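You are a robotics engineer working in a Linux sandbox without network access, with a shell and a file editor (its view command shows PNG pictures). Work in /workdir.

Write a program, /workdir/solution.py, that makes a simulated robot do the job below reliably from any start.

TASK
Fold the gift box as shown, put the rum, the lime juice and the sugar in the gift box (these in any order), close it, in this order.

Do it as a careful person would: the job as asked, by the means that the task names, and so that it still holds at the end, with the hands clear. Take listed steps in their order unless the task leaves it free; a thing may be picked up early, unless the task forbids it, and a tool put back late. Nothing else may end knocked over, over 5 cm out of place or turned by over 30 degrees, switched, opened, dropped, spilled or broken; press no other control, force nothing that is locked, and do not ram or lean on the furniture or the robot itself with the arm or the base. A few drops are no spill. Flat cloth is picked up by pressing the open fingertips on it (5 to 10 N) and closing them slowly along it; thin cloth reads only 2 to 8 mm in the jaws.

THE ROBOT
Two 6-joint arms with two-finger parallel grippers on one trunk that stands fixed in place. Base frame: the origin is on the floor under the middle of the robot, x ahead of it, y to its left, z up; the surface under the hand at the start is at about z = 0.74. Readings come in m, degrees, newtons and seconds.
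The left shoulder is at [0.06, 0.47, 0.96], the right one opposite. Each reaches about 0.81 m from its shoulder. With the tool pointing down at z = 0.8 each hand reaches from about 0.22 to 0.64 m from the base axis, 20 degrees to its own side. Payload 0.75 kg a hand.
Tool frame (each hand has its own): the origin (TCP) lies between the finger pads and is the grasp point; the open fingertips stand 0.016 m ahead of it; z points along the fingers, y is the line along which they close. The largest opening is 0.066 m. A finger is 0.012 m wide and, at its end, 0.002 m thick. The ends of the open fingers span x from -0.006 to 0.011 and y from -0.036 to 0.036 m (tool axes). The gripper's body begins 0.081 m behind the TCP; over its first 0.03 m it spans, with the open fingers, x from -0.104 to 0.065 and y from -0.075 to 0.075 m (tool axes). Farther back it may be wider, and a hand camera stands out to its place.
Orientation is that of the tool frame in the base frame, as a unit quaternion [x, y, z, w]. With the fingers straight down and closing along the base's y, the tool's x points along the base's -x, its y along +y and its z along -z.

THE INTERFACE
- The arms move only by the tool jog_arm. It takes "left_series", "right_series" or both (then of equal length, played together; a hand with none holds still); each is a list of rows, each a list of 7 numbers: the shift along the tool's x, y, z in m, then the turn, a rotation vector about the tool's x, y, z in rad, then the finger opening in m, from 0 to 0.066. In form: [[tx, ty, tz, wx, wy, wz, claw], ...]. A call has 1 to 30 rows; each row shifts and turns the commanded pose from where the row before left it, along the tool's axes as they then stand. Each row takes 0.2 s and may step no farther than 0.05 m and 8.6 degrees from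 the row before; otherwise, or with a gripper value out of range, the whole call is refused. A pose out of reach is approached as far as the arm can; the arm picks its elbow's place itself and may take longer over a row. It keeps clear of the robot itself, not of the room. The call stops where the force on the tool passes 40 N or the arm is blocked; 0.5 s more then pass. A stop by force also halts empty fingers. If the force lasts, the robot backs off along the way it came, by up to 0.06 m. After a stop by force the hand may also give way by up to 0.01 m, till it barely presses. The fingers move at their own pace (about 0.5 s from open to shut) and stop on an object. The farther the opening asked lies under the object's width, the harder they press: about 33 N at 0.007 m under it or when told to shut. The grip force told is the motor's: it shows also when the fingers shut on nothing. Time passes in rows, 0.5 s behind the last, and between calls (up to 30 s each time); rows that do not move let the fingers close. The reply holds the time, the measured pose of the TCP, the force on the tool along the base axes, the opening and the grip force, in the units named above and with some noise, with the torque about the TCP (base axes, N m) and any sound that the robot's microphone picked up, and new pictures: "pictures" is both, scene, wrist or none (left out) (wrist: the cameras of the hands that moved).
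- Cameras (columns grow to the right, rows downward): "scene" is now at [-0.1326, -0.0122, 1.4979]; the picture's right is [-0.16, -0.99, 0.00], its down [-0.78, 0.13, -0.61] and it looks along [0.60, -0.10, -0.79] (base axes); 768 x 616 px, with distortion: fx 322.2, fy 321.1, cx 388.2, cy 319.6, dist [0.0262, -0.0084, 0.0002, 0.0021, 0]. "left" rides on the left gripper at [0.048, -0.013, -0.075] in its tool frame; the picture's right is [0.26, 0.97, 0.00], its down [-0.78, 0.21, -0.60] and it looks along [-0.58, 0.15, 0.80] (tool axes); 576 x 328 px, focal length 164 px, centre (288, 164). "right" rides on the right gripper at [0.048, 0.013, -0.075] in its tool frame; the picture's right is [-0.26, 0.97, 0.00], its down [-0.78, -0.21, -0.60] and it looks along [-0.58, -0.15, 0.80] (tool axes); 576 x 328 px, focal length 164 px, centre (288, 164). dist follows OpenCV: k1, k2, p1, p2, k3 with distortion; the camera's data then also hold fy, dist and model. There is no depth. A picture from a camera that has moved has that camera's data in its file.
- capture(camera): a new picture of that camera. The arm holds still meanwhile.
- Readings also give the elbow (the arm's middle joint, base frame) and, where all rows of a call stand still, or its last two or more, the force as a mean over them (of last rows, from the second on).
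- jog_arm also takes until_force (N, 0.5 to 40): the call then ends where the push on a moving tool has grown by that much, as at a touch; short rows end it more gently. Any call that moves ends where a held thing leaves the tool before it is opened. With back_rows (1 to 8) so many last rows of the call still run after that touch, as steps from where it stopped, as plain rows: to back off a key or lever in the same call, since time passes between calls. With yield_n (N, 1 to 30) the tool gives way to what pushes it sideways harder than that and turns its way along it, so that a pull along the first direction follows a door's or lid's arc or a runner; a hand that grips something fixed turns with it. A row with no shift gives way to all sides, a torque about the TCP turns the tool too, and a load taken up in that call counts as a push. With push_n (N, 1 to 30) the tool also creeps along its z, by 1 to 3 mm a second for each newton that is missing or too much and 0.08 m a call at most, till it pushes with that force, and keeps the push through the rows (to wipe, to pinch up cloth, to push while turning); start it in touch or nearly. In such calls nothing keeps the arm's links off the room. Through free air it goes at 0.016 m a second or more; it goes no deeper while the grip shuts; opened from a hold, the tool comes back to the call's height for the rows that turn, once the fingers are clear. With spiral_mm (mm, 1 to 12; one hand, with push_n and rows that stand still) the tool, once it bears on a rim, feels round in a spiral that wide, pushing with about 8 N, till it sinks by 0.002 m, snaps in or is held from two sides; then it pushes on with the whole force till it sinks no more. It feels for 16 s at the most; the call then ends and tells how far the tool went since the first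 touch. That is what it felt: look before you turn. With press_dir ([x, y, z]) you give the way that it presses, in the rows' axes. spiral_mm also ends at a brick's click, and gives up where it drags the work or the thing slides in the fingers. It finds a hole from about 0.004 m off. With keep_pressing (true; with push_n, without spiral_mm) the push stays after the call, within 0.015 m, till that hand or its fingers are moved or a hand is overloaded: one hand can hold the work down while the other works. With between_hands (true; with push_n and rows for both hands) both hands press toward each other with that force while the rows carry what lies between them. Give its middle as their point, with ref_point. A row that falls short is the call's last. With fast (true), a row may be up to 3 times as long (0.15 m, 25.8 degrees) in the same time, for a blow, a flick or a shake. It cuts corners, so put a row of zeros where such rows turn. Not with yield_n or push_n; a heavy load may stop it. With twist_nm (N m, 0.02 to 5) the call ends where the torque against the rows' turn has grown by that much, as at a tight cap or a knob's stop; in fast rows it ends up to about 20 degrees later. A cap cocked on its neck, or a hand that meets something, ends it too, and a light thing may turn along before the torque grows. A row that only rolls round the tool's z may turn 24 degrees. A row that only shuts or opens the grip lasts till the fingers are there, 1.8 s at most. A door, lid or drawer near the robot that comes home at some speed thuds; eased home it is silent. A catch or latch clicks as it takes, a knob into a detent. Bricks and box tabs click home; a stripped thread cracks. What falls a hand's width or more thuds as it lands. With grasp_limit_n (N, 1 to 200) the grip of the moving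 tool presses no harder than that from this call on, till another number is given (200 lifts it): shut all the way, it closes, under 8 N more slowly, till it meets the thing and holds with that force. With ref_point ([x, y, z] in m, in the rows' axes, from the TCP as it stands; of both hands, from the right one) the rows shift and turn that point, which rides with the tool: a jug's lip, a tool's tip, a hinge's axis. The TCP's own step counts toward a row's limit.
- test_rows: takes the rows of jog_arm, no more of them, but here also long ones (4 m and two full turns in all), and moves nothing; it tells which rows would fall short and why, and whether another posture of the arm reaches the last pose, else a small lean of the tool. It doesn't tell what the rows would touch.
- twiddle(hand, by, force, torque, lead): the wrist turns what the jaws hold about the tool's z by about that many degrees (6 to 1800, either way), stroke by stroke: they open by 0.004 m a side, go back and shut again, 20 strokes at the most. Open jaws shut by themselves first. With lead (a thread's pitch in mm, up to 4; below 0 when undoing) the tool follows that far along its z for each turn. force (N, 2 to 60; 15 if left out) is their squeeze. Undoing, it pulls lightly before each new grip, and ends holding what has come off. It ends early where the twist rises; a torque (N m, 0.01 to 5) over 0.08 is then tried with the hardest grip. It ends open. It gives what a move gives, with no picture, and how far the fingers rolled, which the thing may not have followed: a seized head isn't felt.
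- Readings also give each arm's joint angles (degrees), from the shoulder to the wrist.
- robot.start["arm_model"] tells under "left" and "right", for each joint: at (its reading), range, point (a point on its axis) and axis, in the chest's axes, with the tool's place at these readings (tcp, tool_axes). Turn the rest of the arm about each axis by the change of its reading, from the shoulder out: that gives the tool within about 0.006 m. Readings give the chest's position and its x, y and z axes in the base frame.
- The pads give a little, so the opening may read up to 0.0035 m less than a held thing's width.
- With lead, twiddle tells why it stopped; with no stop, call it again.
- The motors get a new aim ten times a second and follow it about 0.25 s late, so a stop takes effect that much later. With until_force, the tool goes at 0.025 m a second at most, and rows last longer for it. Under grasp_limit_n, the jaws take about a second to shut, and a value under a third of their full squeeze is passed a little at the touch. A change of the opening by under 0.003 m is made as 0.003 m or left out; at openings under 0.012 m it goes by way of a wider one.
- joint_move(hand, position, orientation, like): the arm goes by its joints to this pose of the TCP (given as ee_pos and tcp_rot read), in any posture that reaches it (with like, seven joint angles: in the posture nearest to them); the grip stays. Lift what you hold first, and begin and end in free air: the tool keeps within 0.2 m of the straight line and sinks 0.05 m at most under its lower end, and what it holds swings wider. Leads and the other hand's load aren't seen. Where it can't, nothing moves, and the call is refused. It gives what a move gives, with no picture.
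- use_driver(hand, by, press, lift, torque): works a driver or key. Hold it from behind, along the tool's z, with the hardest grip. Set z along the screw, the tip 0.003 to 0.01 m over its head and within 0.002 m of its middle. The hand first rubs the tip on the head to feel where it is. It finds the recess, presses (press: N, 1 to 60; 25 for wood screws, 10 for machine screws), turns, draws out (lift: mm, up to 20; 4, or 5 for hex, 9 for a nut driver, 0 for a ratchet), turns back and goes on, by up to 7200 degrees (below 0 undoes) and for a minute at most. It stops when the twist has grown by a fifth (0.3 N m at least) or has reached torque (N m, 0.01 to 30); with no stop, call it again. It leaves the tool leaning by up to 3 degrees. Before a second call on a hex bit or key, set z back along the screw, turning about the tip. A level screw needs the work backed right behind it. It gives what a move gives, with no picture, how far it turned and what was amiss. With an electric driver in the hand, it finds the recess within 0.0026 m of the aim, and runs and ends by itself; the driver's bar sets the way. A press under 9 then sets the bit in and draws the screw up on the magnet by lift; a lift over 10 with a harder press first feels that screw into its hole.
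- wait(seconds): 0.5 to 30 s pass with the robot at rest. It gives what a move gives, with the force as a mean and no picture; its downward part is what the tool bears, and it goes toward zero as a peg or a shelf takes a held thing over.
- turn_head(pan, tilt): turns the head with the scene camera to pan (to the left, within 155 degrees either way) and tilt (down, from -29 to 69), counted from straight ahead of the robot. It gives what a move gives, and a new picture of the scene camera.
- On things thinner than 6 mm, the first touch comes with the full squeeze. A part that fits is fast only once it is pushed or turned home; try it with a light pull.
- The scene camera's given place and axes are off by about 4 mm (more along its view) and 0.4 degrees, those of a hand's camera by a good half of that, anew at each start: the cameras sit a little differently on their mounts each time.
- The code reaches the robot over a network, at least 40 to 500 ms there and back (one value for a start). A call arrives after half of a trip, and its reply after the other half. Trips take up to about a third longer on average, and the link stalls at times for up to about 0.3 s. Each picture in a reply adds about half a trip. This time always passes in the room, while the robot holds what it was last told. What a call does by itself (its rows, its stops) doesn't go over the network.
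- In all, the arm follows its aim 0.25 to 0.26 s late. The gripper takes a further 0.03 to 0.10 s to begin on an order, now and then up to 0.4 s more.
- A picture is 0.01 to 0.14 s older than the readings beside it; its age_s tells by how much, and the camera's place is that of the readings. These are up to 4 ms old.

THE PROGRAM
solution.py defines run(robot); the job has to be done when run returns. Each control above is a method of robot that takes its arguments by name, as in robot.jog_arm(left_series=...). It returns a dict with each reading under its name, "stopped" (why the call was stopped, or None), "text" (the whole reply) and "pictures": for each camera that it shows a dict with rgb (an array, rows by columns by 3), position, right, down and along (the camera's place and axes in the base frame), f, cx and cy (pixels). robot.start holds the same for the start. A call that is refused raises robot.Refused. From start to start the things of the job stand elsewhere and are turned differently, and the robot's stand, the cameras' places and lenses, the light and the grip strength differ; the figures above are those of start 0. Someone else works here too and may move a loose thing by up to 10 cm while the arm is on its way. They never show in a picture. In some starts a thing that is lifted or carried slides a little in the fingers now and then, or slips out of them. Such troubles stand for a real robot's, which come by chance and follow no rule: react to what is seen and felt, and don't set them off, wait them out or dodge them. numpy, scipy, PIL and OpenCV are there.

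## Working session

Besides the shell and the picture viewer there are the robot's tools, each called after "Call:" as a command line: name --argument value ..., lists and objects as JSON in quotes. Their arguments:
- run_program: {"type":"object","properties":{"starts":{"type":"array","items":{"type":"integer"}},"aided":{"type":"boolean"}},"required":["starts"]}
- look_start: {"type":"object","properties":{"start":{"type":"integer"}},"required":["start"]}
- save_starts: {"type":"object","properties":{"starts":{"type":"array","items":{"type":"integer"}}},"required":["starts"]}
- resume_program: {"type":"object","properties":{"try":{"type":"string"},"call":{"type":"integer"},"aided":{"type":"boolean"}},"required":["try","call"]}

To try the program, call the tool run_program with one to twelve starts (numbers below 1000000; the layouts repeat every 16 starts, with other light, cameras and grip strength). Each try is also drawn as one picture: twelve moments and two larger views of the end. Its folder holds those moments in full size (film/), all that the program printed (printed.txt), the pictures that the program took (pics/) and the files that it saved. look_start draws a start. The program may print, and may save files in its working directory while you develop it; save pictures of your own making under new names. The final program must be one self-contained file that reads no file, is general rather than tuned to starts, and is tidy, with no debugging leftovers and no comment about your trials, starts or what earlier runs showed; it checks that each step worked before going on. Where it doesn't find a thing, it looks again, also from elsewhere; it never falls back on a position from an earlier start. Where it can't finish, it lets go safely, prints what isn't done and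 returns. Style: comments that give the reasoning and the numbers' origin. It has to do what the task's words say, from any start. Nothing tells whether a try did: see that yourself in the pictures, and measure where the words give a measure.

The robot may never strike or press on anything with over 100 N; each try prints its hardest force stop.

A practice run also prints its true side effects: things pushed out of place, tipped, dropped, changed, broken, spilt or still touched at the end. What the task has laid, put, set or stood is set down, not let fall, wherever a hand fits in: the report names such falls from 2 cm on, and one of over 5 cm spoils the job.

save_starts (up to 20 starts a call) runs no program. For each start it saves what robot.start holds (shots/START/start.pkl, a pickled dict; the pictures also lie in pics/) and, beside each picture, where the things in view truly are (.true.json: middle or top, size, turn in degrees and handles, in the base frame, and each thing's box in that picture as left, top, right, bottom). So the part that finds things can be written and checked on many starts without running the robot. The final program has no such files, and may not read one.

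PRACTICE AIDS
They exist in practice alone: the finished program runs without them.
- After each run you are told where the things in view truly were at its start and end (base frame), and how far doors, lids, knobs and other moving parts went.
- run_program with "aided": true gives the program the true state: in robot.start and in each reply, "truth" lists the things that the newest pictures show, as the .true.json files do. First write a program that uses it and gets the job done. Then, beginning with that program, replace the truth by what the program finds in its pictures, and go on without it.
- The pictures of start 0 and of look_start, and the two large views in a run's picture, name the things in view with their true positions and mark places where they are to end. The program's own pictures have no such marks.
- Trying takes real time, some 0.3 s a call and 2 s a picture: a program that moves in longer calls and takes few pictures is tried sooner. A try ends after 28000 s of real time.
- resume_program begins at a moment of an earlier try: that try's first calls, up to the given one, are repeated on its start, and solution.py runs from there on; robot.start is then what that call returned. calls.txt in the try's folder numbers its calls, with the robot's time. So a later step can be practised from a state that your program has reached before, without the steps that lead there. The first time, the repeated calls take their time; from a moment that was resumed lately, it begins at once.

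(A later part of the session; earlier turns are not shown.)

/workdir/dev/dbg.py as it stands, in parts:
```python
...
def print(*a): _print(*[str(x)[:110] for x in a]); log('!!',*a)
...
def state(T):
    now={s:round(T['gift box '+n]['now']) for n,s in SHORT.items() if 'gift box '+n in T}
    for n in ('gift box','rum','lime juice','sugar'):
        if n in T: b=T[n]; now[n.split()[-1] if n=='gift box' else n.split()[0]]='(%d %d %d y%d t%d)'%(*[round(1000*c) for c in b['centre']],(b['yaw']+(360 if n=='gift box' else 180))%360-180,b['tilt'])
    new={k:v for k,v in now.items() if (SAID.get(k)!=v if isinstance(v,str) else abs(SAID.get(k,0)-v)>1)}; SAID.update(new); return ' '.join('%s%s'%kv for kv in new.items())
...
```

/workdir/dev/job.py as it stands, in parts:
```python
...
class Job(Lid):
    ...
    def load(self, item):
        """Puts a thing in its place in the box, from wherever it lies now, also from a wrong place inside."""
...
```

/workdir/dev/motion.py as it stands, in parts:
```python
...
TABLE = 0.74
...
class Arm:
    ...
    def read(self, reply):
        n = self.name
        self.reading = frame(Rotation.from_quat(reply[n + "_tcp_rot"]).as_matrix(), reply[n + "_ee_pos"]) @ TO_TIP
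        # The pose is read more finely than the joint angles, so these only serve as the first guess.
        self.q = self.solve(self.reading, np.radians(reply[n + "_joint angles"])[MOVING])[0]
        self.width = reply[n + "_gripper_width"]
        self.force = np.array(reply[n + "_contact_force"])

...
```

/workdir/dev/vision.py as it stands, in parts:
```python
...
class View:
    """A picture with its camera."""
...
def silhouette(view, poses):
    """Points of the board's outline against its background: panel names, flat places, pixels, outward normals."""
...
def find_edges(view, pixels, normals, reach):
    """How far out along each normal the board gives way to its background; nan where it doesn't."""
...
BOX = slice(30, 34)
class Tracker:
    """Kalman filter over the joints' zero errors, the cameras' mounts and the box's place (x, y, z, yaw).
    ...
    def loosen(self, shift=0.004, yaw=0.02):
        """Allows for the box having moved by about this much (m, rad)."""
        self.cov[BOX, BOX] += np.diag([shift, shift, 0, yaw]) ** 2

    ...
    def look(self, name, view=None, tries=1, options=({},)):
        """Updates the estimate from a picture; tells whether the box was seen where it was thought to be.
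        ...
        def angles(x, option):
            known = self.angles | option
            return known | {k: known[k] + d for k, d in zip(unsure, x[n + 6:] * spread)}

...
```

Call:
run_program --starts '[219,220,221,222,223,4210]' --aided false

```text
start 219: the program ran to its end; ended at 1345 s after 616 calls; force stops 0; side effects: none; picture: runs/110_start219/film.png
truly, at the start (base frame, m): gift box middle [0.338, 0.08, 0.741], turned 161.0 degrees; rum middle [0.362, 0.434, 0.751], turned -108.0 degrees; gift box inside top [0.337, 0.079, 0.743], turned 161.0 degrees; lime juice middle [0.548, -0.469, 0.75], turned -152.0 degrees; sugar middle [0.403, -0.423, 0.751], turned -164.0 degrees; gift box left lid wing middle [0.36, -0.186, 0.741], turned to 0.0 degrees (shut 90.0, open 0.0); gift box lid middle [0.259, -0.148, 0.741], turned to 0.0 degrees (shut 90.0, open 0.0); gift box lid flap middle [0.223, -0.255, 0.741], turned to 0.0 degrees (shut 90.0, open 0.0); gift box front wall middle [0.378, 0.197, 0.741], turned to -0.0 degrees (shut 90.0, open 0.0); gift box right side middle [0.226, 0.118, 0.741], turned to 0.0 degrees (shut 90.0, open 0.0); gift box wall top middle [0.387, 0.225, 0.741], turned to -0.0 degrees (shut 90.0, open 0.0); gift box right front ear middle [0.266, 0.234, 0.741], turned to -0.0 degrees (shut 90.0, open 0.0); gift box left back ear middle [0.41, -0.074, 0.741], turned to 0.0 degrees (shut 90.0, open 0.0); gift box inner wall middle [0.397, 0.253, 0.741], turned to -0.0 degrees (shut 90.0, open 0.0); gift box left side middle [0.449, 0.042, 0.741], turned to 0.0 degrees (shut 90.0, open 0.0); gift box back wall middle [0.298, -0.036, 0.741], turned to -0.0 degrees (shut 90.0, open 0.0)
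truly, at the end (base frame, m): gift box middle [0.359, 0.073, 0.741], turned -179.0 degrees; rum middle [0.399, 0.087, 0.754], turned -179.0 degrees; gift box inside top [0.359, 0.072, 0.743], turned -179.0 degrees; lime juice middle [0.313, 0.098, 0.753], turned 169.0 degrees; sugar middle [0.354, 0.015, 0.754], turned 3.0 degrees; gift box wall top middle [0.358, 0.167, 0.795], turned to 81.2 degrees (shut 90.0, open 0.0); gift box front wall middle [0.358, 0.17, 0.768], turned to 89.5 degrees (shut 90.0, open 0.0); gift box inner wall middle [0.358, 0.163, 0.769], turned to 98.0 degrees (shut 90.0, open 0.0); gift box lid middle [0.359, 0.067, 0.791], turned to 93.4 degrees (shut 90.0, open 0.0); gift box right side middle [0.267, 0.072, 0.768], turned to 90.4 degrees (shut 90.0, open 0.0); gift box right lid wing middle [0.274, 0.069, 0.77], turned to 95.1 degrees (shut 90.0, open 0.0); gift box left side middle [0.45, 0.074, 0.768], turned to 89.6 degrees (shut 90.0, open 0.0); gift box left lid wing middle [0.444, 0.071, 0.77], turned to 94.4 degrees (shut 90.0, open 0.0); gift box back wall middle [0.36, -0.024, 0.768], turned to 88.7 degrees (shut 90.0, open 0.0)
truly, parts that move: gift box left lid wing turns from 90 (shut) to 0 (open) degrees: 0 at the start, -0.3 to 164.3 on the way, 94.4 at the end; gift box lid turns from 90 (shut) to 0 (open) degrees: 0 at the start, -2.2 to 93.4 on the way, 93.4 at the end; gift box lid flap turns from 90 (shut) to 0 (open) degrees: 0 at the start, -12.3 to 146.6 on the way, 86.6 at the end; gift box front wall turns from 90 (shut) to 0 (open) degrees: -0 at the start, -0.1 to 90.5 on the way, 89.5 at the end; gift box right side turns from 90 (shut) to 0 (open) degrees: 0 at the start, 0 to 161.1 on the way, 90.4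 at the end; gift box wall top turns from 90 (shut) to 0 (open) degrees: -0 at the start, -0 to 97.2 on the way, 81.2 at the end; gift box right front ear turns from 90 (shut) to 0 (open) degrees: -0 at the start, -78.5 to 162.7 on the way, 89.6 at the end; gift box left back ear turns from 90 (shut) to 0 (open) degrees: 0 at the start, -76.8 to 172 on the way, 90.4 at the end
The box is folded, filled and closed.

start 220: the program ran to its end; ended at 1370 s after 628 calls; force stops 0; side effects: none; picture: runs/110_start220/film.png
truly, at the start (base frame, m): gift box middle [0.366, 0.044, 0.741], turned 153.0 degrees; rum middle [0.598, 0.412, 0.751], turned -18.0 degrees; gift box inside top [0.365, 0.043, 0.743], turned 153.0 degrees; lime juice middle [0.479, -0.361, 0.75], turned 154.0 degrees; sugar middle [0.292, -0.407, 0.751], turned 14.0 degrees; gift box right side middle [0.261, 0.098, 0.741], turned to 0.0 degrees (shut 90.0, open 0.0); gift box front wall middle [0.422, 0.154, 0.741], turned to -0.0 degrees (shut 90.0, open 0.0); gift box right front ear middle [0.316, 0.207, 0.741], turned to -0.0 degrees (shut 90.0, open 0.0); gift box wall top middle [0.435, 0.181, 0.741], turned to -0.0 degrees (shut 90.0, open 0.0); gift box lid middle [0.257, -0.171, 0.741], turned to 0.0 degrees (shut 90.0, open 0.0); gift box back wall middle [0.31, -0.066, 0.741], turned to -0.0 degrees (shut 90.0, open 0.0); gift box left lid wing middle [0.352, -0.223, 0.741], turned to 0.0 degrees (shut 90.0, open 0.0); gift box left side middle [0.472, -0.009, 0.741], turned to 0.0 degrees (shut 90.0, open 0.0); gift box left back ear middle [0.416, -0.118, 0.741], turned to 0.0 degrees (shut 90.0, open 0.0); gift box right back ear middle [0.205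, -0.012, 0.741], turned to 0.0 degrees (shut 90.0, open 0.0); gift box inner wall middle [0.448, 0.207, 0.741], turned to -0.0 degrees (shut 90.0, open 0.0)
truly, at the end (base frame, m): gift box middle [0.363, 0.072, 0.741], turned -179.0 degrees; rum middle [0.401, 0.087, 0.754], turned -179.0 degrees; gift box inside top [0.363, 0.07, 0.743], turned -179.0 degrees; lime juice middle [0.317, 0.098, 0.753], turned 168.0 degrees; sugar middle [0.355, 0.016, 0.754], turned -176.0 degrees; gift box wall top middle [0.361, 0.165, 0.795], turned to 83.4 degrees (shut 90.0, open 0.0); gift box front wall middle [0.361, 0.169, 0.768], turned to 89.5 degrees (shut 90.0, open 0.0); gift box inner wall middle [0.361, 0.162, 0.769], turned to 95.8 degrees (shut 90.0, open 0.0); gift box lid middle [0.363, 0.066, 0.793], turned to 92.2 degrees (shut 90.0, open 0.0); gift box right lid wing middle [0.277, 0.068, 0.772], turned to 93.5 degrees (shut 90.0, open 0.0); gift box right side middle [0.271, 0.071, 0.768], turned to 89.8 degrees (shut 90.0, open 0.0); gift box left lid wing middle [0.448, 0.07, 0.772], turned to 94.8 degrees (shut 90.0, open 0.0); gift box left side middle [0.454, 0.073, 0.768], turned to 89.8 degrees (shut 90.0, open 0.0); gift box back wall middle [0.364, -0.025, 0.768], turned to 88.6 degrees (shut 90.0, open 0.0)
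truly, parts that move: gift box right side turns from 90 (shut) to 0 (open) degrees: 0 at the start, 0 to 161.1 on the way, 89.8 at the end; gift box front wall turns from 90 (shut) to 0 (open) degrees: -0 at the start, -0.1 to 90.5 on the way, 89.5 at the end; gift box right front ear turns from 90 (shut) to 0 (open) degrees: -0 at the start, -78.4 to 162.7 on the way, 89.6 at the end; gift box wall top turns from 90 (shut) to 0 (open) degrees: -0 at the start, -0 to 97.6 on the way, 83.4 at the end; gift box lid turns from 90 (shut) to 0 (open) degrees: 0 at the start, -3.5 to 92.2 on the way, 92.2 at the end; gift box back wall turns from 90 (shut) to 0 (open) degrees: -0 at the start, -2.9 to 90.8 on the way, 88.6 at the end; gift box left lid wing turns from 90 (shut) to 0 (open) degrees: 0 at the start, 0 to 165.2 on the way, 94.8 at the end; gift box left side turns from 90 (shut) to 0 (open) degrees: 0 at the start, -0.1 to 161.1 on the way, 89.8 at the end
The box is folded, filled and closed.

start 221: the program ran to its end; ended at 1402 s after 644 calls; force stops 0; side effects: none; picture: runs/110_start221/film.png
truly, at the start (base frame, m): gift box middle [0.405, 0.076, 0.741], turned 163.0 degrees; rum middle [0.378, 0.393, 0.751], turned 42.0 degrees; gift box inside top [0.405, 0.075, 0.743], turned 163.0 degrees; lime juice middle [0.505, -0.307, 0.75], turned 105.0 degrees; sugar middle [0.287, -0.418, 0.751], turned 164.0 degrees; gift box lid middle [0.337, -0.155, 0.741], turned to 0.0 degrees (shut 90.0, open 0.0); gift box right side middle [0.292, 0.11, 0.741], turned to 0.0 degrees (shut 90.0, open 0.0); gift box right lid wing middle [0.232, -0.128, 0.741], turned to 0.0 degrees (shut 90.0, open 0.0); gift box lid flap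 middle [0.304, -0.264, 0.741], turned to 0.0 degrees (shut 90.0, open 0.0); gift box back wall middle [0.37, -0.042, 0.741], turned to -0.0 degrees (shut 90.0, open 0.0); gift box left lid wing middle [0.439, -0.189, 0.741], turned to 0.0 degrees (shut 90.0, open 0.0); gift box right front ear middle [0.327, 0.227, 0.741], turned to -0.0 degrees (shut 90.0, open 0.0); gift box front wall middle [0.44, 0.195, 0.741], turned to -0.0 degrees (shut 90.0, open 0.0); gift box right back ear middle [0.257, -0.008, 0.741], turned to 0.0 degrees (shut 90.0, open 0.0); gift box wall top middle [0.449, 0.223, 0.741], turned to -0.0 degrees (shut 90.0, open 0.0); gift box left back ear middle [0.484, -0.075, 0.741], turned to 0.0 degrees (shut 90.0, open 0.0)
truly, at the end (base frame, m): gift box middle [0.361, 0.072, 0.741], turned -178.0 degrees; rum middle [0.403, 0.091, 0.754], turned -179.0 degrees; gift box inside top [0.361, 0.071, 0.743], turned -178.0 degrees; lime juice middle [0.316, 0.095, 0.753], turned 170.0 degrees; sugar middle [0.357, 0.016, 0.754], turned -177.0 degrees; gift box wall top middle [0.358, 0.166, 0.795], turned to 81.4 degrees (shut 90.0, open 0.0); gift box front wall middle [0.358, 0.169, 0.768], turned to 89.5 degrees (shut 90.0, open 0.0); gift box inner wall middle [0.358, 0.162, 0.769], turned to 97.7 degrees (shut 90.0, open 0.0); gift box lid middle [0.361, 0.066, 0.792], turned to 93.2 degrees (shut 90.0, open 0.0); gift box right side middle [0.27, 0.069, 0.768], turned to 90.4 degrees (shut 90.0, open 0.0); gift box right lid wing middle [0.276, 0.066, 0.771], turned to 94.8 degrees (shut 90.0, open 0.0); gift box left lid wing middle [0.447, 0.072, 0.771], turned to 93.9 degrees (shut 90.0, open 0.0); gift box left side middle [0.453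, 0.076, 0.768], turned to 89.8 degrees (shut 90.0, open 0.0); gift box back wall middle [0.365, -0.025, 0.768], turned to 88.5 degrees (shut 90.0, open 0.0)
truly, parts that move: gift box lid turns from 90 (shut) to 0 (open) degrees: 0 at the start, -3.3 to 93.2 on the way, 93.2 at the end; gift box right side turns from 90 (shut) to 0 (open) degrees: 0 at the start, 0 to 160.9 on the way, 90.4 at the end; gift box right lid wing turns from 90 (shut) to 0 (open) degrees: 0 at the start, 0 to 165.1 on the way, 94.8 at the end; gift box lid flap turns from 90 (shut) to 0 (open) degrees: 0 at the start, -14.8 to 148.4 on the way, 86.8 at the end; gift box back wall turns from 90 (shut) to 0 (open) degrees: -0 at the start, -3 to 90.8 on the way, 88.5 at the end; gift box left lid wing turns from 90 (shut) to 0 (open) degrees: 0 at the start, -0.2 to 163.5 on the way, 93.9 at the end; gift box right front ear turns from 90 (shut) to 0 (open) degrees: -0 at the start, -77.4 to 164.3 on the way, 89.6 at the end; gift box front wall turns from 90 (shut) to 0 (open) degrees: -0 at the start, -0.1 to 90.5 on the way, 89.5 at the end
The box is folded, filled and closed.

start 222: the program ran to its end; ended at 1774 s after 765 calls; force stops 0; side effects: none; picture: runs/110_start222/film.png
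truly, at the start (base frame, m): gift box middle [0.34, 0.096, 0.741], turned -155.0 degrees; rum middle [0.305, 0.399, 0.751], turned -36.0 degrees; gift box inside top [0.34, 0.094, 0.743], turned -155.0 degrees; lime juice middle [0.56, -0.338, 0.75], turned 31.0 degrees; sugar middle [0.361, -0.371, 0.751], turned 12.0 degrees; gift box right lid wing middle [0.348, -0.172, 0.741], turned to 0.0 degrees (shut 90.0, open 0.0); gift box lid middle [0.443, -0.122, 0.741], turned to 0.0 degrees (shut 90.0, open 0.0); gift box lid flap middle [0.492, -0.224, 0.741], turned to 0.0 degrees (shut 90.0, open 0.0); gift box right back ear middle [0.286, -0.065, 0.741], turned to 0.0 degrees (shut 90.0, open 0.0); gift box front wall middle [0.287, 0.207, 0.741], turned to -0.0 degrees (shut 90.0, open 0.0); gift box left side middle [0.446, 0.147, 0.741], turned to 0.0 degrees (shut 90.0, open 0.0); gift box back wall middle [0.393, -0.015, 0.741], turned to -0.0 degrees (shut 90.0, open 0.0); gift box right side middle [0.233, 0.045, 0.741], turned to 0.0 degrees (shut 90.0, open 0.0); gift box wall top middle [0.274, 0.234, 0.741], turned to -0.0 degrees (shut 90.0, open 0.0); gift box left front ear middle [0.394, 0.257, 0.741], turned to -0.0 degrees (shut 90.0, open 0.0); gift box left lid wing middle [0.542, -0.079, 0.741], turned to 0.0 degrees (shut 90.0, open 0.0)
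truly, at the end (base frame, m): gift box middle [0.371, 0.069, 0.741], turned -179.0 degrees; rum middle [0.413, 0.088, 0.754], turned -178.0 degrees; gift box inside top [0.371, 0.067, 0.743], turned -179.0 degrees; lime juice middle [0.325, 0.093, 0.753], turned 170.0 degrees; sugar middle [0.367, 0.011, 0.754], turned -179.0 degrees; gift box wall top middle [0.369, 0.162, 0.795], turned to 81.5 degrees (shut 90.0, open 0.0); gift box front wall middle [0.369, 0.166, 0.768], turned to 89.5 degrees (shut 90.0, open 0.0); gift box inner wall middle [0.369, 0.159, 0.769], turned to 97.7 degrees (shut 90.0, open 0.0); gift box lid middle [0.371, 0.063, 0.792], turned to 93.0 degrees (shut 90.0, open 0.0); gift box right side middle [0.28, 0.067, 0.768], turned to 90.7 degrees (shut 90.0, open 0.0); gift box right lid wing middle [0.286, 0.064, 0.771], turned to 96.0 degrees (shut 90.0, open 0.0); gift box left side middle [0.463, 0.071, 0.768], turned to 89.8 degrees (shut 90.0, open 0.0); gift box left lid wing middle [0.458, 0.067, 0.771], turned to 90.9 degrees (shut 90.0, open 0.0); gift box back wall middle [0.373, -0.028, 0.768], turned to 88.7 degrees (shut 90.0, open 0.0)
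truly, parts that move: gift box right lid wing turns from 90 (shut) to 0 (open) degrees: 0 at the start, 0 to 164.9 on the way, 96 at the end; gift box lid turns from 90 (shut) to 0 (open) degrees: 0 at the start, -6.2 to 93.1 on the way, 93 at the end; gift box lid flap turns from 90 (shut) to 0 (open) degrees: 0 at the start, -19.1 to 148.9 on the way, 87 at the end; gift box right back ear turns from 90 (shut) to 0 (open) degrees: 0 at the start, -78.9 to 170.7 on the way, 98.8 at the end; gift box front wall turns from 90 (shut) to 0 (open) degrees: -0 at the start, -0.1 to 90.5 on the way, 89.5 at the end; gift box left side turns from 90 (shut) to 0 (open) degrees: 0 at the start, 0 to 161.2 on the way, 89.8 at the end; gift box back wall turns from 90 (shut) to 0 (open) degrees: -0 at the start, -2.9 to 91.2 on the way, 88.7 at the end; gift box right side turns from 90 (shut) to 0 (open) degrees: 0 at the start, 0 to 161.6 on the way, 90.7 at the end
clear the table: a thing stays in the way
The box is folded, filled and closed.

start 223: the program ran to its end; ended at 1431 s after 665 calls; force stops 0; side effects: none; picture: runs/110_start223/film.png
truly, at the start (base frame, m): gift box middle [0.399, 0.014, 0.741], turned 157.0 degrees; rum middle [0.544, 0.342, 0.751], turned 46.0 degrees; gift box inside top [0.399, 0.013, 0.743], turned 157.0 degrees; lime juice middle [0.417, -0.416, 0.75], turned 27.0 degrees; sugar middle [0.387, -0.548, 0.751], turned 169.0 degrees; gift box left lid wing middle [0.404, -0.253, 0.741], turned to 0.0 degrees (shut 90.0, open 0.0); gift box lid flap middle [0.262, -0.313, 0.741], turned to 0.0 degrees (shut 90.0, open 0.0); gift box lid middle [0.306, -0.208, 0.741], turned to 0.0 degrees (shut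 90.0, open 0.0); gift box right side middle [0.291, 0.06, 0.741], turned to 0.0 degrees (shut 90.0, open 0.0); gift box left back ear middle [0.461, -0.144, 0.741], turned to 0.0 degrees (shut 90.0, open 0.0); gift box right back ear middle [0.243, -0.053, 0.741], turned to 0.0 degrees (shut 90.0, open 0.0); gift box back wall middle [0.352, -0.099, 0.741], turned to -0.0 degrees (shut 90.0, open 0.0); gift box right front ear middle [0.338, 0.173, 0.741], turned to -0.0 degrees (shut 90.0, open 0.0); gift box front wall middle [0.447, 0.128, 0.741], turned to -0.0 degrees (shut 90.0, open 0.0); gift box right lid wing middle [0.205, -0.169, 0.741], turned to 0.0 degrees (shut 90.0, open 0.0); leaflet middle [0.742, -0.218, 0.873], turned -100.0 degrees
truly, at the end (base frame, m): gift box wall top middle [0.359, 0.16, 0.795], turned to 81.2 degrees (shut 90.0, open 0.0); gift box front wall middle [0.359, 0.163, 0.768], turned to 89.5 degrees (shut 90.0, open 0.0); gift box inner wall middle [0.359, 0.156, 0.769], turned to 97.9 degrees (shut 90.0, open 0.0); gift box lid middle [0.36, 0.06, 0.791], turned to 94.0 degrees (shut 90.0, open 0.0); gift box right side middle [0.268, 0.066, 0.768], turned to 90.2 degrees (shut 90.0, open 0.0); gift box right lid wing middle [0.274, 0.062, 0.77], turned to 94.7 degrees (shut 90.0, open 0.0); gift box left side middle [0.451, 0.067, 0.768], turned to 89.7 degrees (shut 90.0, open 0.0); gift box back wall middle [0.361, -0.031, 0.768], turned to 88.0 degrees (shut 90.0, open 0.0)
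truly, parts that move: gift box left lid wing turns from 90 (shut) to 0 (open) degrees: 0 at the start, -0.6 to 163.8 on the way, 93.9 at the end; gift box lid flap turns from 90 (shut) to 0 (open) degrees: 0 at the start, -20.5 to 150.6 on the way, 86.2 at the end; gift box lid turns from 90 (shut) to 0 (open) degrees: 0 at the start, -4.8 to 94 on the way, 94 at the end; gift box right side turns from 90 (shut) to 0 (open) degrees: 0 at the start, 0 to 161.4 on the way, 90.2 at the end; gift box left back ear turns from 90 (shut) to 0 (open) degrees: 0 at the start, -76.8 to 172 on the way, 93.4 at the end; gift box right back ear turns from 90 (shut) to 0 (open) degrees: 0 at the start, -78.8 to 172 on the way, 93.8 at the end; gift box back wall turns from 90 (shut) to 0 (open) degrees: -0 at the start, -3.1 to 90.8 on the way, 88 at the end; gift box right front ear turns from 90 (shut) to 0 (open) degrees: -0 at the start, -78.9 to 163.7 on the way, 89.6 at the end
close the box: the lid doesn't stay shut
The box is folded, filled and closed.

start 4210: the program ran to its end; ended at 1495 s after 719 calls; force stops 1, the hardest at 40 N; side effects: none; picture: runs/110_start4210/film.png
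truly, at the start (base frame, m): gift box middle [0.467, 0.045, 0.741], turned -170.0 degrees; rum middle [0.461, 0.421, 0.751], turned 130.0 degrees; gift box inside top [0.467, 0.044, 0.743], turned -170.0 degrees; lime juice middle [0.501, -0.428, 0.75], turned -160.0 degrees; sugar middle [0.352, -0.358, 0.751], turned 93.0 degrees; gift box right lid wing middle [0.403, -0.214, 0.741], turned to 0.0 degrees (shut 90.0, open 0.0); gift box lid middle [0.509, -0.192, 0.741], turned to 0.0 degrees (shut 90.0, open 0.0); gift box right back ear middle [0.372, -0.096, 0.741], turned to 0.0 degrees (shut 90.0, open 0.0); gift box lid flap middle [0.528, -0.304, 0.741], turned to 0.0 degrees (shut 90.0, open 0.0); gift box back wall middle [0.488, -0.076, 0.741], turned to -0.0 degrees (shut 90.0, open 0.0); gift box right front ear middle [0.33, 0.146, 0.741], turned to -0.0 degrees (shut 90.0, open 0.0); gift box right side middle [0.351, 0.025, 0.741], turned to 0.0 degrees (shut 90.0, open 0.0); gift box left lid wing middle [0.616, -0.177, 0.741], turned to 0.0 degrees (shut 90.0, open 0.0); gift box front wall middle [0.446, 0.167, 0.741], turned to -0.0 degrees (shut 90.0, open 0.0); gift box wall top middle [0.44, 0.196, 0.741], turned to -0.0 degrees (shut 90.0, open 0.0); gift box left back ear middle [0.604, -0.055, 0.741], turned to 0.0 degrees (shut 90.0, open 0.0)
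truly, at the end (base frame, m): gift box middle [0.38, 0.07, 0.741], turned -180.0 degrees; rum middle [0.42, 0.084, 0.754], turned 180.0 degrees; gift box inside top [0.38, 0.068, 0.743], turned -180.0 degrees; lime juice middle [0.335, 0.091, 0.753], turned 166.0 degrees; sugar middle [0.373, 0.013, 0.754], turned 180.0 degrees; gift box wall top middle [0.38, 0.163, 0.795], turned to 82.7 degrees (shut 90.0, open 0.0); gift box front wall middle [0.38, 0.167, 0.768], turned to 89.5 degrees (shut 90.0, open 0.0); gift box inner wall middle [0.38, 0.16, 0.769], turned to 96.5 degrees (shut 90.0, open 0.0); gift box lid middle [0.38, 0.063, 0.791], turned to 93.6 degrees (shut 90.0, open 0.0); gift box right side middle [0.289, 0.07, 0.768], turned to 90.6 degrees (shut 90.0, open 0.0); gift box right lid wing middle [0.295, 0.066, 0.77], turned to 95.2 degrees (shut 90.0, open 0.0); gift box left side middle [0.472, 0.07, 0.768], turned to 89.6 degrees (shut 90.0, open 0.0); gift box left lid wing middle [0.466, 0.066, 0.77], turned to 92.9 degrees (shut 90.0, open 0.0)
truly, parts that move: gift box right lid wing turns from 90 (shut) to 0 (open) degrees: 0 at the start, 0 to 164.7 on the way, 95.2 at the end; gift box lid turns from 90 (shut) to 0 (open) degrees: 0 at the start, -3 to 93.6 on the way, 93.6 at the end; gift box right back ear turns from 90 (shut) to 0 (open) degrees: 0 at the start, -78.8 to 172 on the way, 90.1 at the end; gift box lid flap turns from 90 (shut) to 0 (open) degrees: 0 at the start, -10.6 to 147.3 on the way, 86.4 at the end; gift box back wall turns from 90 (shut) to 0 (open) degrees: -0 at the start, -3 to 91.2 on the way, 88.4 at the end; gift box right front ear turns from 90 (shut) to 0 (open) degrees: -0 at the start, -78.9 to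 162.6 on the way, 89.6 at the end; gift box right side turns from 90 (shut) to 0 (open) degrees: 0 at the start, 0 to 161.6 on the way, 90.6 at the end; gift box left lid wing turns from 90 (shut) to 0 (open) degrees: 0 at the start, 0 to 163.1 on the way, 92.9 at the end
clear the table: stopped in row 9 (right hand): the held thing left the tool; the commanded pose is now the measured one
fold the far side: stopped in row 3 (right hand): the force on the tool passed its limit at 40 N (the readings are from after the stop); the commanded pose is now the measured one
The box is folded, filled and closed.
```

View /workdir/runs/110_start223/film.png

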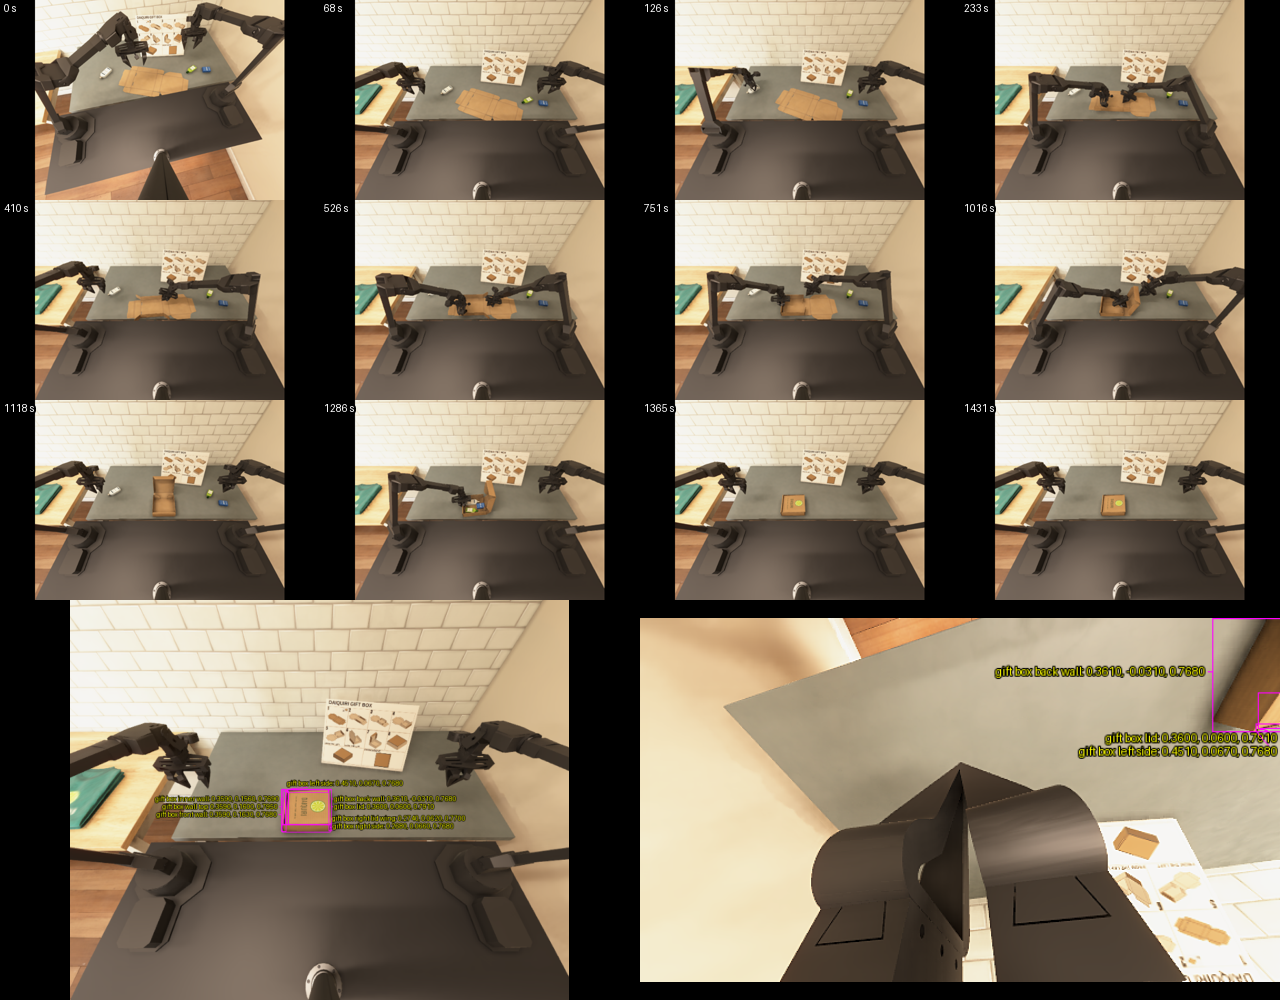

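```bash
cd /workdir; ls runs/110_start223/pics | grep png | tail -14 | tr '\n' ' '; echo; tail -14 runs/110_start223/calls.txt | tr '\n' ';'; echo; ls runs/110_start222/pics | grep png | head -60 | tr '\n' ' '; echo;  ls runs/110_start4210/pics | grep png | head -60 | tr '\n' ' '; echo; grep -n -v -E "s (jog_arm|capture|joint_move|wait)$" runs/110_start4210/calls.txt | head
```

```text
622_scene.png 625_left.png 627_left.png 635_left.png 644_left.png 649_left.png 658_left.png 661_right.png 683_scene.png 691_scene.png 692_scene.png 694_left.png 697_right.png 718_scene.png 
652 1398.2 s jog_arm;653 1399.7 s jog_arm;654 1402.3 s jog_arm;655 1403.5 s jog_arm;656 1405.3 s jog_arm;657 1407.3 s jog_arm;658 1409.3 s jog_arm;659 1410.5 s jog_arm;660 1414.1 s jog_arm;661 1414.9 s joint_move;662 1418.9 s jog_arm;663 1419.7 s joint_move;664 1430.4 s wait;665 1430.5 s capture;
000_left.png 000_right.png 000_scene.png 006_scene.png 007_scene.png 009_left.png 012_left.png 014_left.png 017_left.png 020_left.png 022_left.png 029_right.png 032_right.png 034_right.png 037_right.png 040_right.png 042_right.png 048_scene.png 049_scene.png 050_scene.png 051_scene.png 055_right.png 057_right.png 075_scene.png 078_right.png 081_right.png 098_scene.png 101_right.png 104_right.png 122_scene.png 125_right.png 127_right.png 145_scene.png 148_right.png 150_right.png 166_scene.png 169_left.png 171_left.png 174_left.png 189_scene.png 198_scene.png 199_scene.png 200_scene.png 201_scene.png 202_scene.png 203_scene.png 221_scene.png 238_scene.png 245_left.png 267_left.png 285_scene.png 302_scene.png 309_left.png 329_left.png 351_left.png 369_scene.png 385_scene.png 391_left.png 401_left.png 412_left.png 
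000_left.png 000_right.png 000_scene.png 006_scene.png 007_scene.png 009_left.png 012_left.png 014_left.png 017_left.png 019_left.png 022_left.png 028_right.png 031_right.png 033_right.png 036_right.png 038_right.png 041_right.png 046_scene.png 047_scene.png 048_scene.png 049_scene.png 054_right.png 057_right.png 076_scene.png 077_scene.png 078_scene.png 079_scene.png 080_scene.png 083_right.png 086_right.png 104_scene.png 107_right.png 110_right.png 128_scene.png 131_left.png 133_left.png 149_scene.png 150_scene.png 168_scene.png 176_left.png 177_scene.png 200_left.png 217_scene.png 234_scene.png 241_left.png 263_left.png 287_scene.png 288_scene.png 289_scene.png 306_scene.png 313_left.png 314_scene.png 332_scene.png 349_scene.png 355_left.png 365_left.png 376_left.png 386_left.png 402_scene.png 408_right.png 
5:5 9.3 s turn_head
61:61 115.1 s turn_head
253:253 448.2 s turn_head
```

```bash
cd /workdir; awk '$2>405 && $2<450' runs/110_start4210/calls.txt | tr '\n' ';'; echo; python3 - <<'E'
from PIL import Image,ImageDraw
W=Image.new('RGB',(4*400,2*260+260))
p='runs/110_start222/pics/'
for i,n in enumerate(['051','075','098','122','145','166','189','203']):
    im=Image.open(p+n+'_scene.png').convert('RGB').crop((440,235,640,365)).resize((400,260),Image.LANCZOS)
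    ImageDraw.Draw(im).text((4,4),n,fill='red'); W.paste(im,(i%4*400,i//4*260))
p='runs/110_start4210/pics/'
for i,(n,c) in enumerate([('049',(440,235,640,365)),('078',(440,235,640,365)),('234',(280,245,480,375)),('287',(280,245,480,375))]):
    im=Image.open(p+n+'_scene.png').convert('RGB').crop(c).resize((400,260),Image.LANCZOS)
    ImageDraw.Draw(im).text((4,4),'4210 '+n,fill='red'); W.paste(im,(i*400,520))
W.save('/tmp/a.png')
E
cat runs/110_start223/pics/683_scene.json | head -c 600
```

```text
228 405.9 s jog_arm;229 407.2 s jog_arm;230 407.3 s capture;231 408.8 s jog_arm;232 409.9 s jog_arm;233 411.1 s jog_arm;234 412.2 s jog_arm;235 413.4 s jog_arm;236 414.6 s jog_arm;237 415.9 s jog_arm;238 416.9 s jog_arm;239 417.8 s jog_arm;240 418.6 s jog_arm;241 425.1 s jog_arm;242 428.7 s jog_arm;243 430.1 s jog_arm;244 431.5 s jog_arm;245 432.8 s jog_arm;246 434.2 s jog_arm;247 438.6 s jog_arm;248 439.3 s joint_move;249 440.7 s jog_arm;250 442.3 s jog_arm;251 446.4 s jog_arm;252 447.2 s joint_move;253 448.2 s turn_head;254 448.3 s capture;255 449.4 s capture;
{"position": [-0.1342, 0.0001, 1.4946], "right": [0.0011, -1.0, 0.0], "down": [-0.8197, -0.0009, -0.5728], "along": [0.5728, 0.0006, -0.8197], "f": 311.7, "cx": 388.2, "cy": 319.6, "fy": 310.5, "dist": [0.0262, -0.0084, 0.0002, 0.0021, 0], "model": "radial", "age_s": 0.041}
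```

View /tmp/a.png

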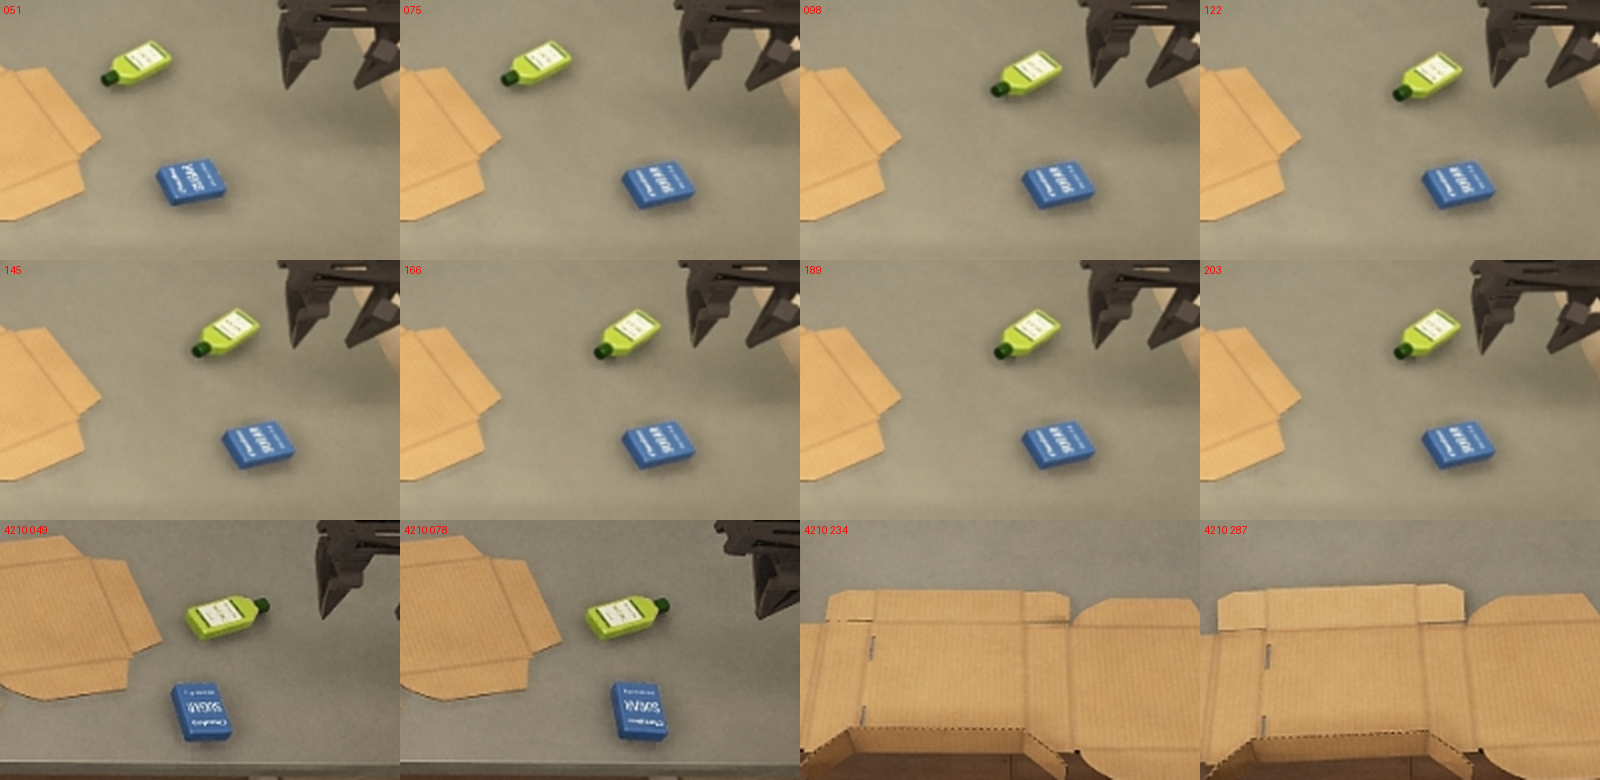

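```bash
cd /workdir; grep -h -A1 "pinned" runs/107_*/log.txt | grep "^  *\[" ; cat > /tmp/lid.py <<'E'
import json,glob,sys,pickle,numpy as np
from PIL import Image
src=''.join(open('/workdir/dev/%s.py'%n).read() for n in ('motion','vision','items'))
LAST=[]
def note(eye,last,shown): LAST[:]=[last,shown]
exec(src)
class B: arms={}
def view(f):
    d=json.load(open(f[:-3]+'json')); d['rgb']=np.array(Image.open(f).convert('RGB')); return View(d)
base=pickle.load(open('/workdir/runs/107_start112/ck_22.pkl','rb'))['eye']
def check(f,states,x=0.362):
    e=Tracker(B); e.angles=dict(base['angles']); e.unsure=dict(base['unsure']); e.state[BOX]=[x,0.07,TABLE,0]
    e.cov[BOX,BOX]=np.diag([0.004,0.004,0.001,0.02])**2; e.cov[24:30,24:30]*=0.3
    e.loosen(); ok=e.look('scene',view(f),3,states); return e,ok
if __name__=='__main__':
    print({k:(round(base['angles'][k]),round(float(v),1)) for k,v in base['unsure'].items()})
    S=[{"back wall": wall, "lid": lid} for wall, lid in ((88, 93), (86, 75), (55, 42), (47, 36))]
    ims=[]
    for f in ['/workdir/runs/110_start223/pics/%s_scene.png'%n for n in (683,691,692,718)]:
        e,ok=check(f,S); print(f[-22:],LAST[0],round(e.angles['back wall'],1),round(e.angles['lid'],1),e.state[BOX].round(3))
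        v,poses=LAST[1]; im=cv2.resize(np.array(Image.open(f).convert('RGB'))[265:365,290:410],None,fx=4,fy=4,interpolation=cv2.INTER_CUBIC)
        n,pl,px,nr=silhouette(v,poses); o=find_edges(v,px,nr,3)
        for p,k in zip(px,o): cv2.circle(im,tuple(((p-[290,265]+.5)*4).astype(int)),2,(0,0,255) if abs(k)<1.2 else (255,0,0),-1)
        ims.append(im)
    Image.fromarray(np.hstack(ims[:3])).save('/tmp/a.png')
E
python3 /tmp/lid.py
```

```text
         [   2.1 -127.3    4.2] [ 10.1 -12.5  20.4]
         [   2.7 -127.8    4.2] [ 12.4 -14.6  23.2]
         [   2.7 -127.1    2.2] [  9.1 -13.2  21.9]
         [   0.  -126.5    3.4] [ 12.9 -18.3  20.5]
         [   1.2 -124.6    3.4] [ 11.7 -14.3  21.1]
         [   1.5 -125.5    3.1] [ 14.2 -17.8  21.5]
{'near side': (90, 0.0), 'near front ear': (90, 0.0), 'near back ear': (100, 0.0), 'far side': (90, 0.0), 'far front ear': (90, 0.0), 'far back ear': (100, 0.0), 'front wall': (90, 0.0), 'wall top': (82, 0.0), 'inner wall': (99, 0.0), 'lid': (40, 2.0), 'back wall': (45, 2.0), 'far wing': (98, 2.0), 'near wing': (94, 2.0), 'flap': (80, 2.0)}
223/pics/683_scene.png ('scene', 242, 286, 0.7, True) 86.0 95.1 [0.363 0.07  0.74  0.015]
223/pics/691_scene.png ('scene', 242, 286, 0.7, True) 85.9 95.0 [0.363 0.07  0.74  0.014]
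223/pics/692_scene.png ('scene', 244, 287, 0.7, True) 85.9 95.0 [0.363 0.07  0.74  0.015]
223/pics/718_scene.png ('scene', 250, 287, 0.7, True) 85.7 94.8 [0.363 0.069 0.74  0.013]
```

View /tmp/a.png

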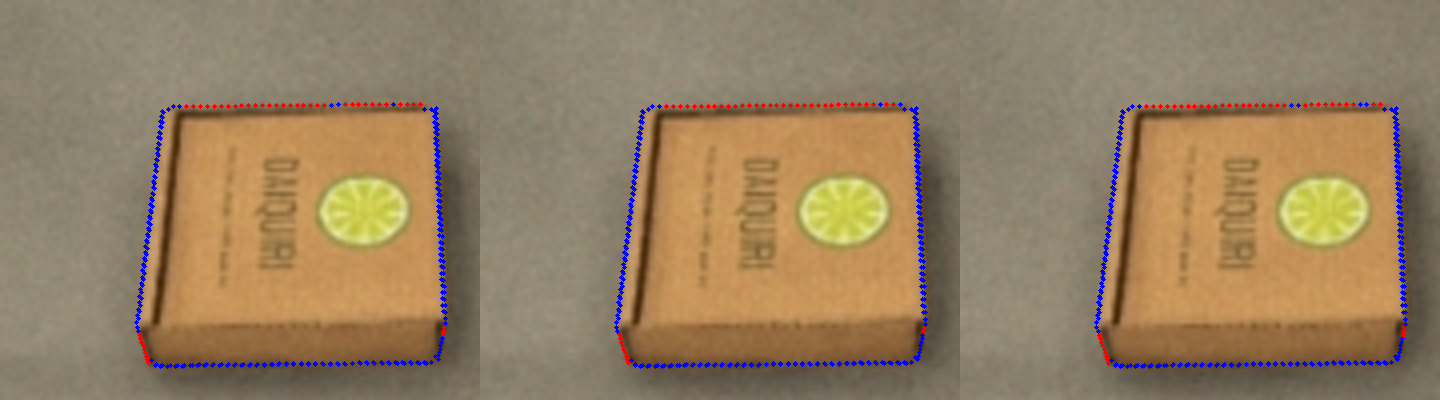

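```bash
cd /workdir; cat > /tmp/lid2.py <<'E'
__name__='x'
exec(open('/tmp/lid.py').read())
from multiprocessing import Pool
S=[{"back wall": wall, "lid": lid} for wall, lid in ((88, 93), (86, 75), (55, 42), (47, 36))]
fs=[sorted(glob.glob(d+'/pics/*_scene.png'))[-1] for d in sorted(glob.glob('/workdir/runs/10[89]_start*')+glob.glob('/workdir/runs/110_start*'))]+['/workdir/runs/110_start223/pics/683_scene.png']
def one(f):
    cv2.setNumThreads(1)
    e0,ok=check(f,S[:1],0.38 if f.split('/')[3][-3:]=='210' else 0.363); rng=np.random.default_rng(1); out=[]; v=view(f)
    for k in range(8):
        e=Tracker(B); e.angles=dict(base['angles']); e.unsure=dict(base['unsure']); e.state=e0.state.copy(); e.cov=base['cov'].copy()
        e.state[BOX]+=rng.normal(size=4)*[0.004,0.006,0.0005,0.02]; e.state[24:27]+=rng.normal(size=3)*0.002
        e.loosen(); ok=e.look('scene',v,3,S); out.append('%.0f+%.0f'%(e.angles['back wall'],e.angles['lid'])+('' if e.angles['back wall']+e.angles['lid']>175 else '!(%d/%d)'%LAST[0][1:3]))
    return f.split('/')[3]+' '+' '.join(out)
import os
for f in fs: print(one(f),flush=True)
E
time python3 /tmp/lid2.py
```

```text
108_start208 87+93 87+93 87+93 87+92 89+92 87+93 88+93 87+93
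108_start209 87+80!(284/361) 87+79!(284/361) 88+79!(282/361) 87+92 89+79!(276/363) 86+91 89+78!(288/361) 87+79!(282/361)
108_start210 86+93 85+93 86+93 86+93 87+92 85+94 86+93 86+93
108_start211 84+94 85+94 85+94 85+94 86+91 84+94 85+94 85+94
108_start212 85+94 85+94 85+94 85+94 86+91 84+94 86+93 85+94
108_start213 86+92 86+93 87+93 86+92 89+82!(275/366) 86+93 87+93 86+92
109_start214 87+92 86+93 87+92 86+92 88+92 86+93 87+92 87+92
109_start215 85+93 85+93 85+93 85+93 87+92 85+93 86+92 85+93
109_start216 86+94 86+94 86+95 86+91 88+95 85+94 87+95 86+95
109_start217 86+92 86+94 86+94 86+92 88+93 86+91 87+94 86+94
109_start218 89+91 89+92 89+92 89+94 92+87 88+92 92+83 89+92
110_start219 85+94 85+94 85+94 85+94 86+91 84+94 86+93 85+94
110_start220 88+92 87+92 88+92 88+92 89+91 87+91 88+92 87+92
110_start221 87+82!(288/364) 86+94 86+94 86+92 87+94 85+94 86+94 86+94
110_start222 86+91 86+91 86+91 86+94 89+85!(258/338) 86+93 87+93 86+91
110_start223 85+95 85+95 86+95 85+92 87+95 85+95 86+95 85+95
110_start4210 85+93 86+93 86+93 85+93 87+91 85+93 86+92 85+93
110_start223 86+95 86+95 86+95 86+92 87+95 85+95 87+83!(269/357) 86+83!(281/364)
real	1m20.956s
user	1m19.926s
sys	0m0.222s
```

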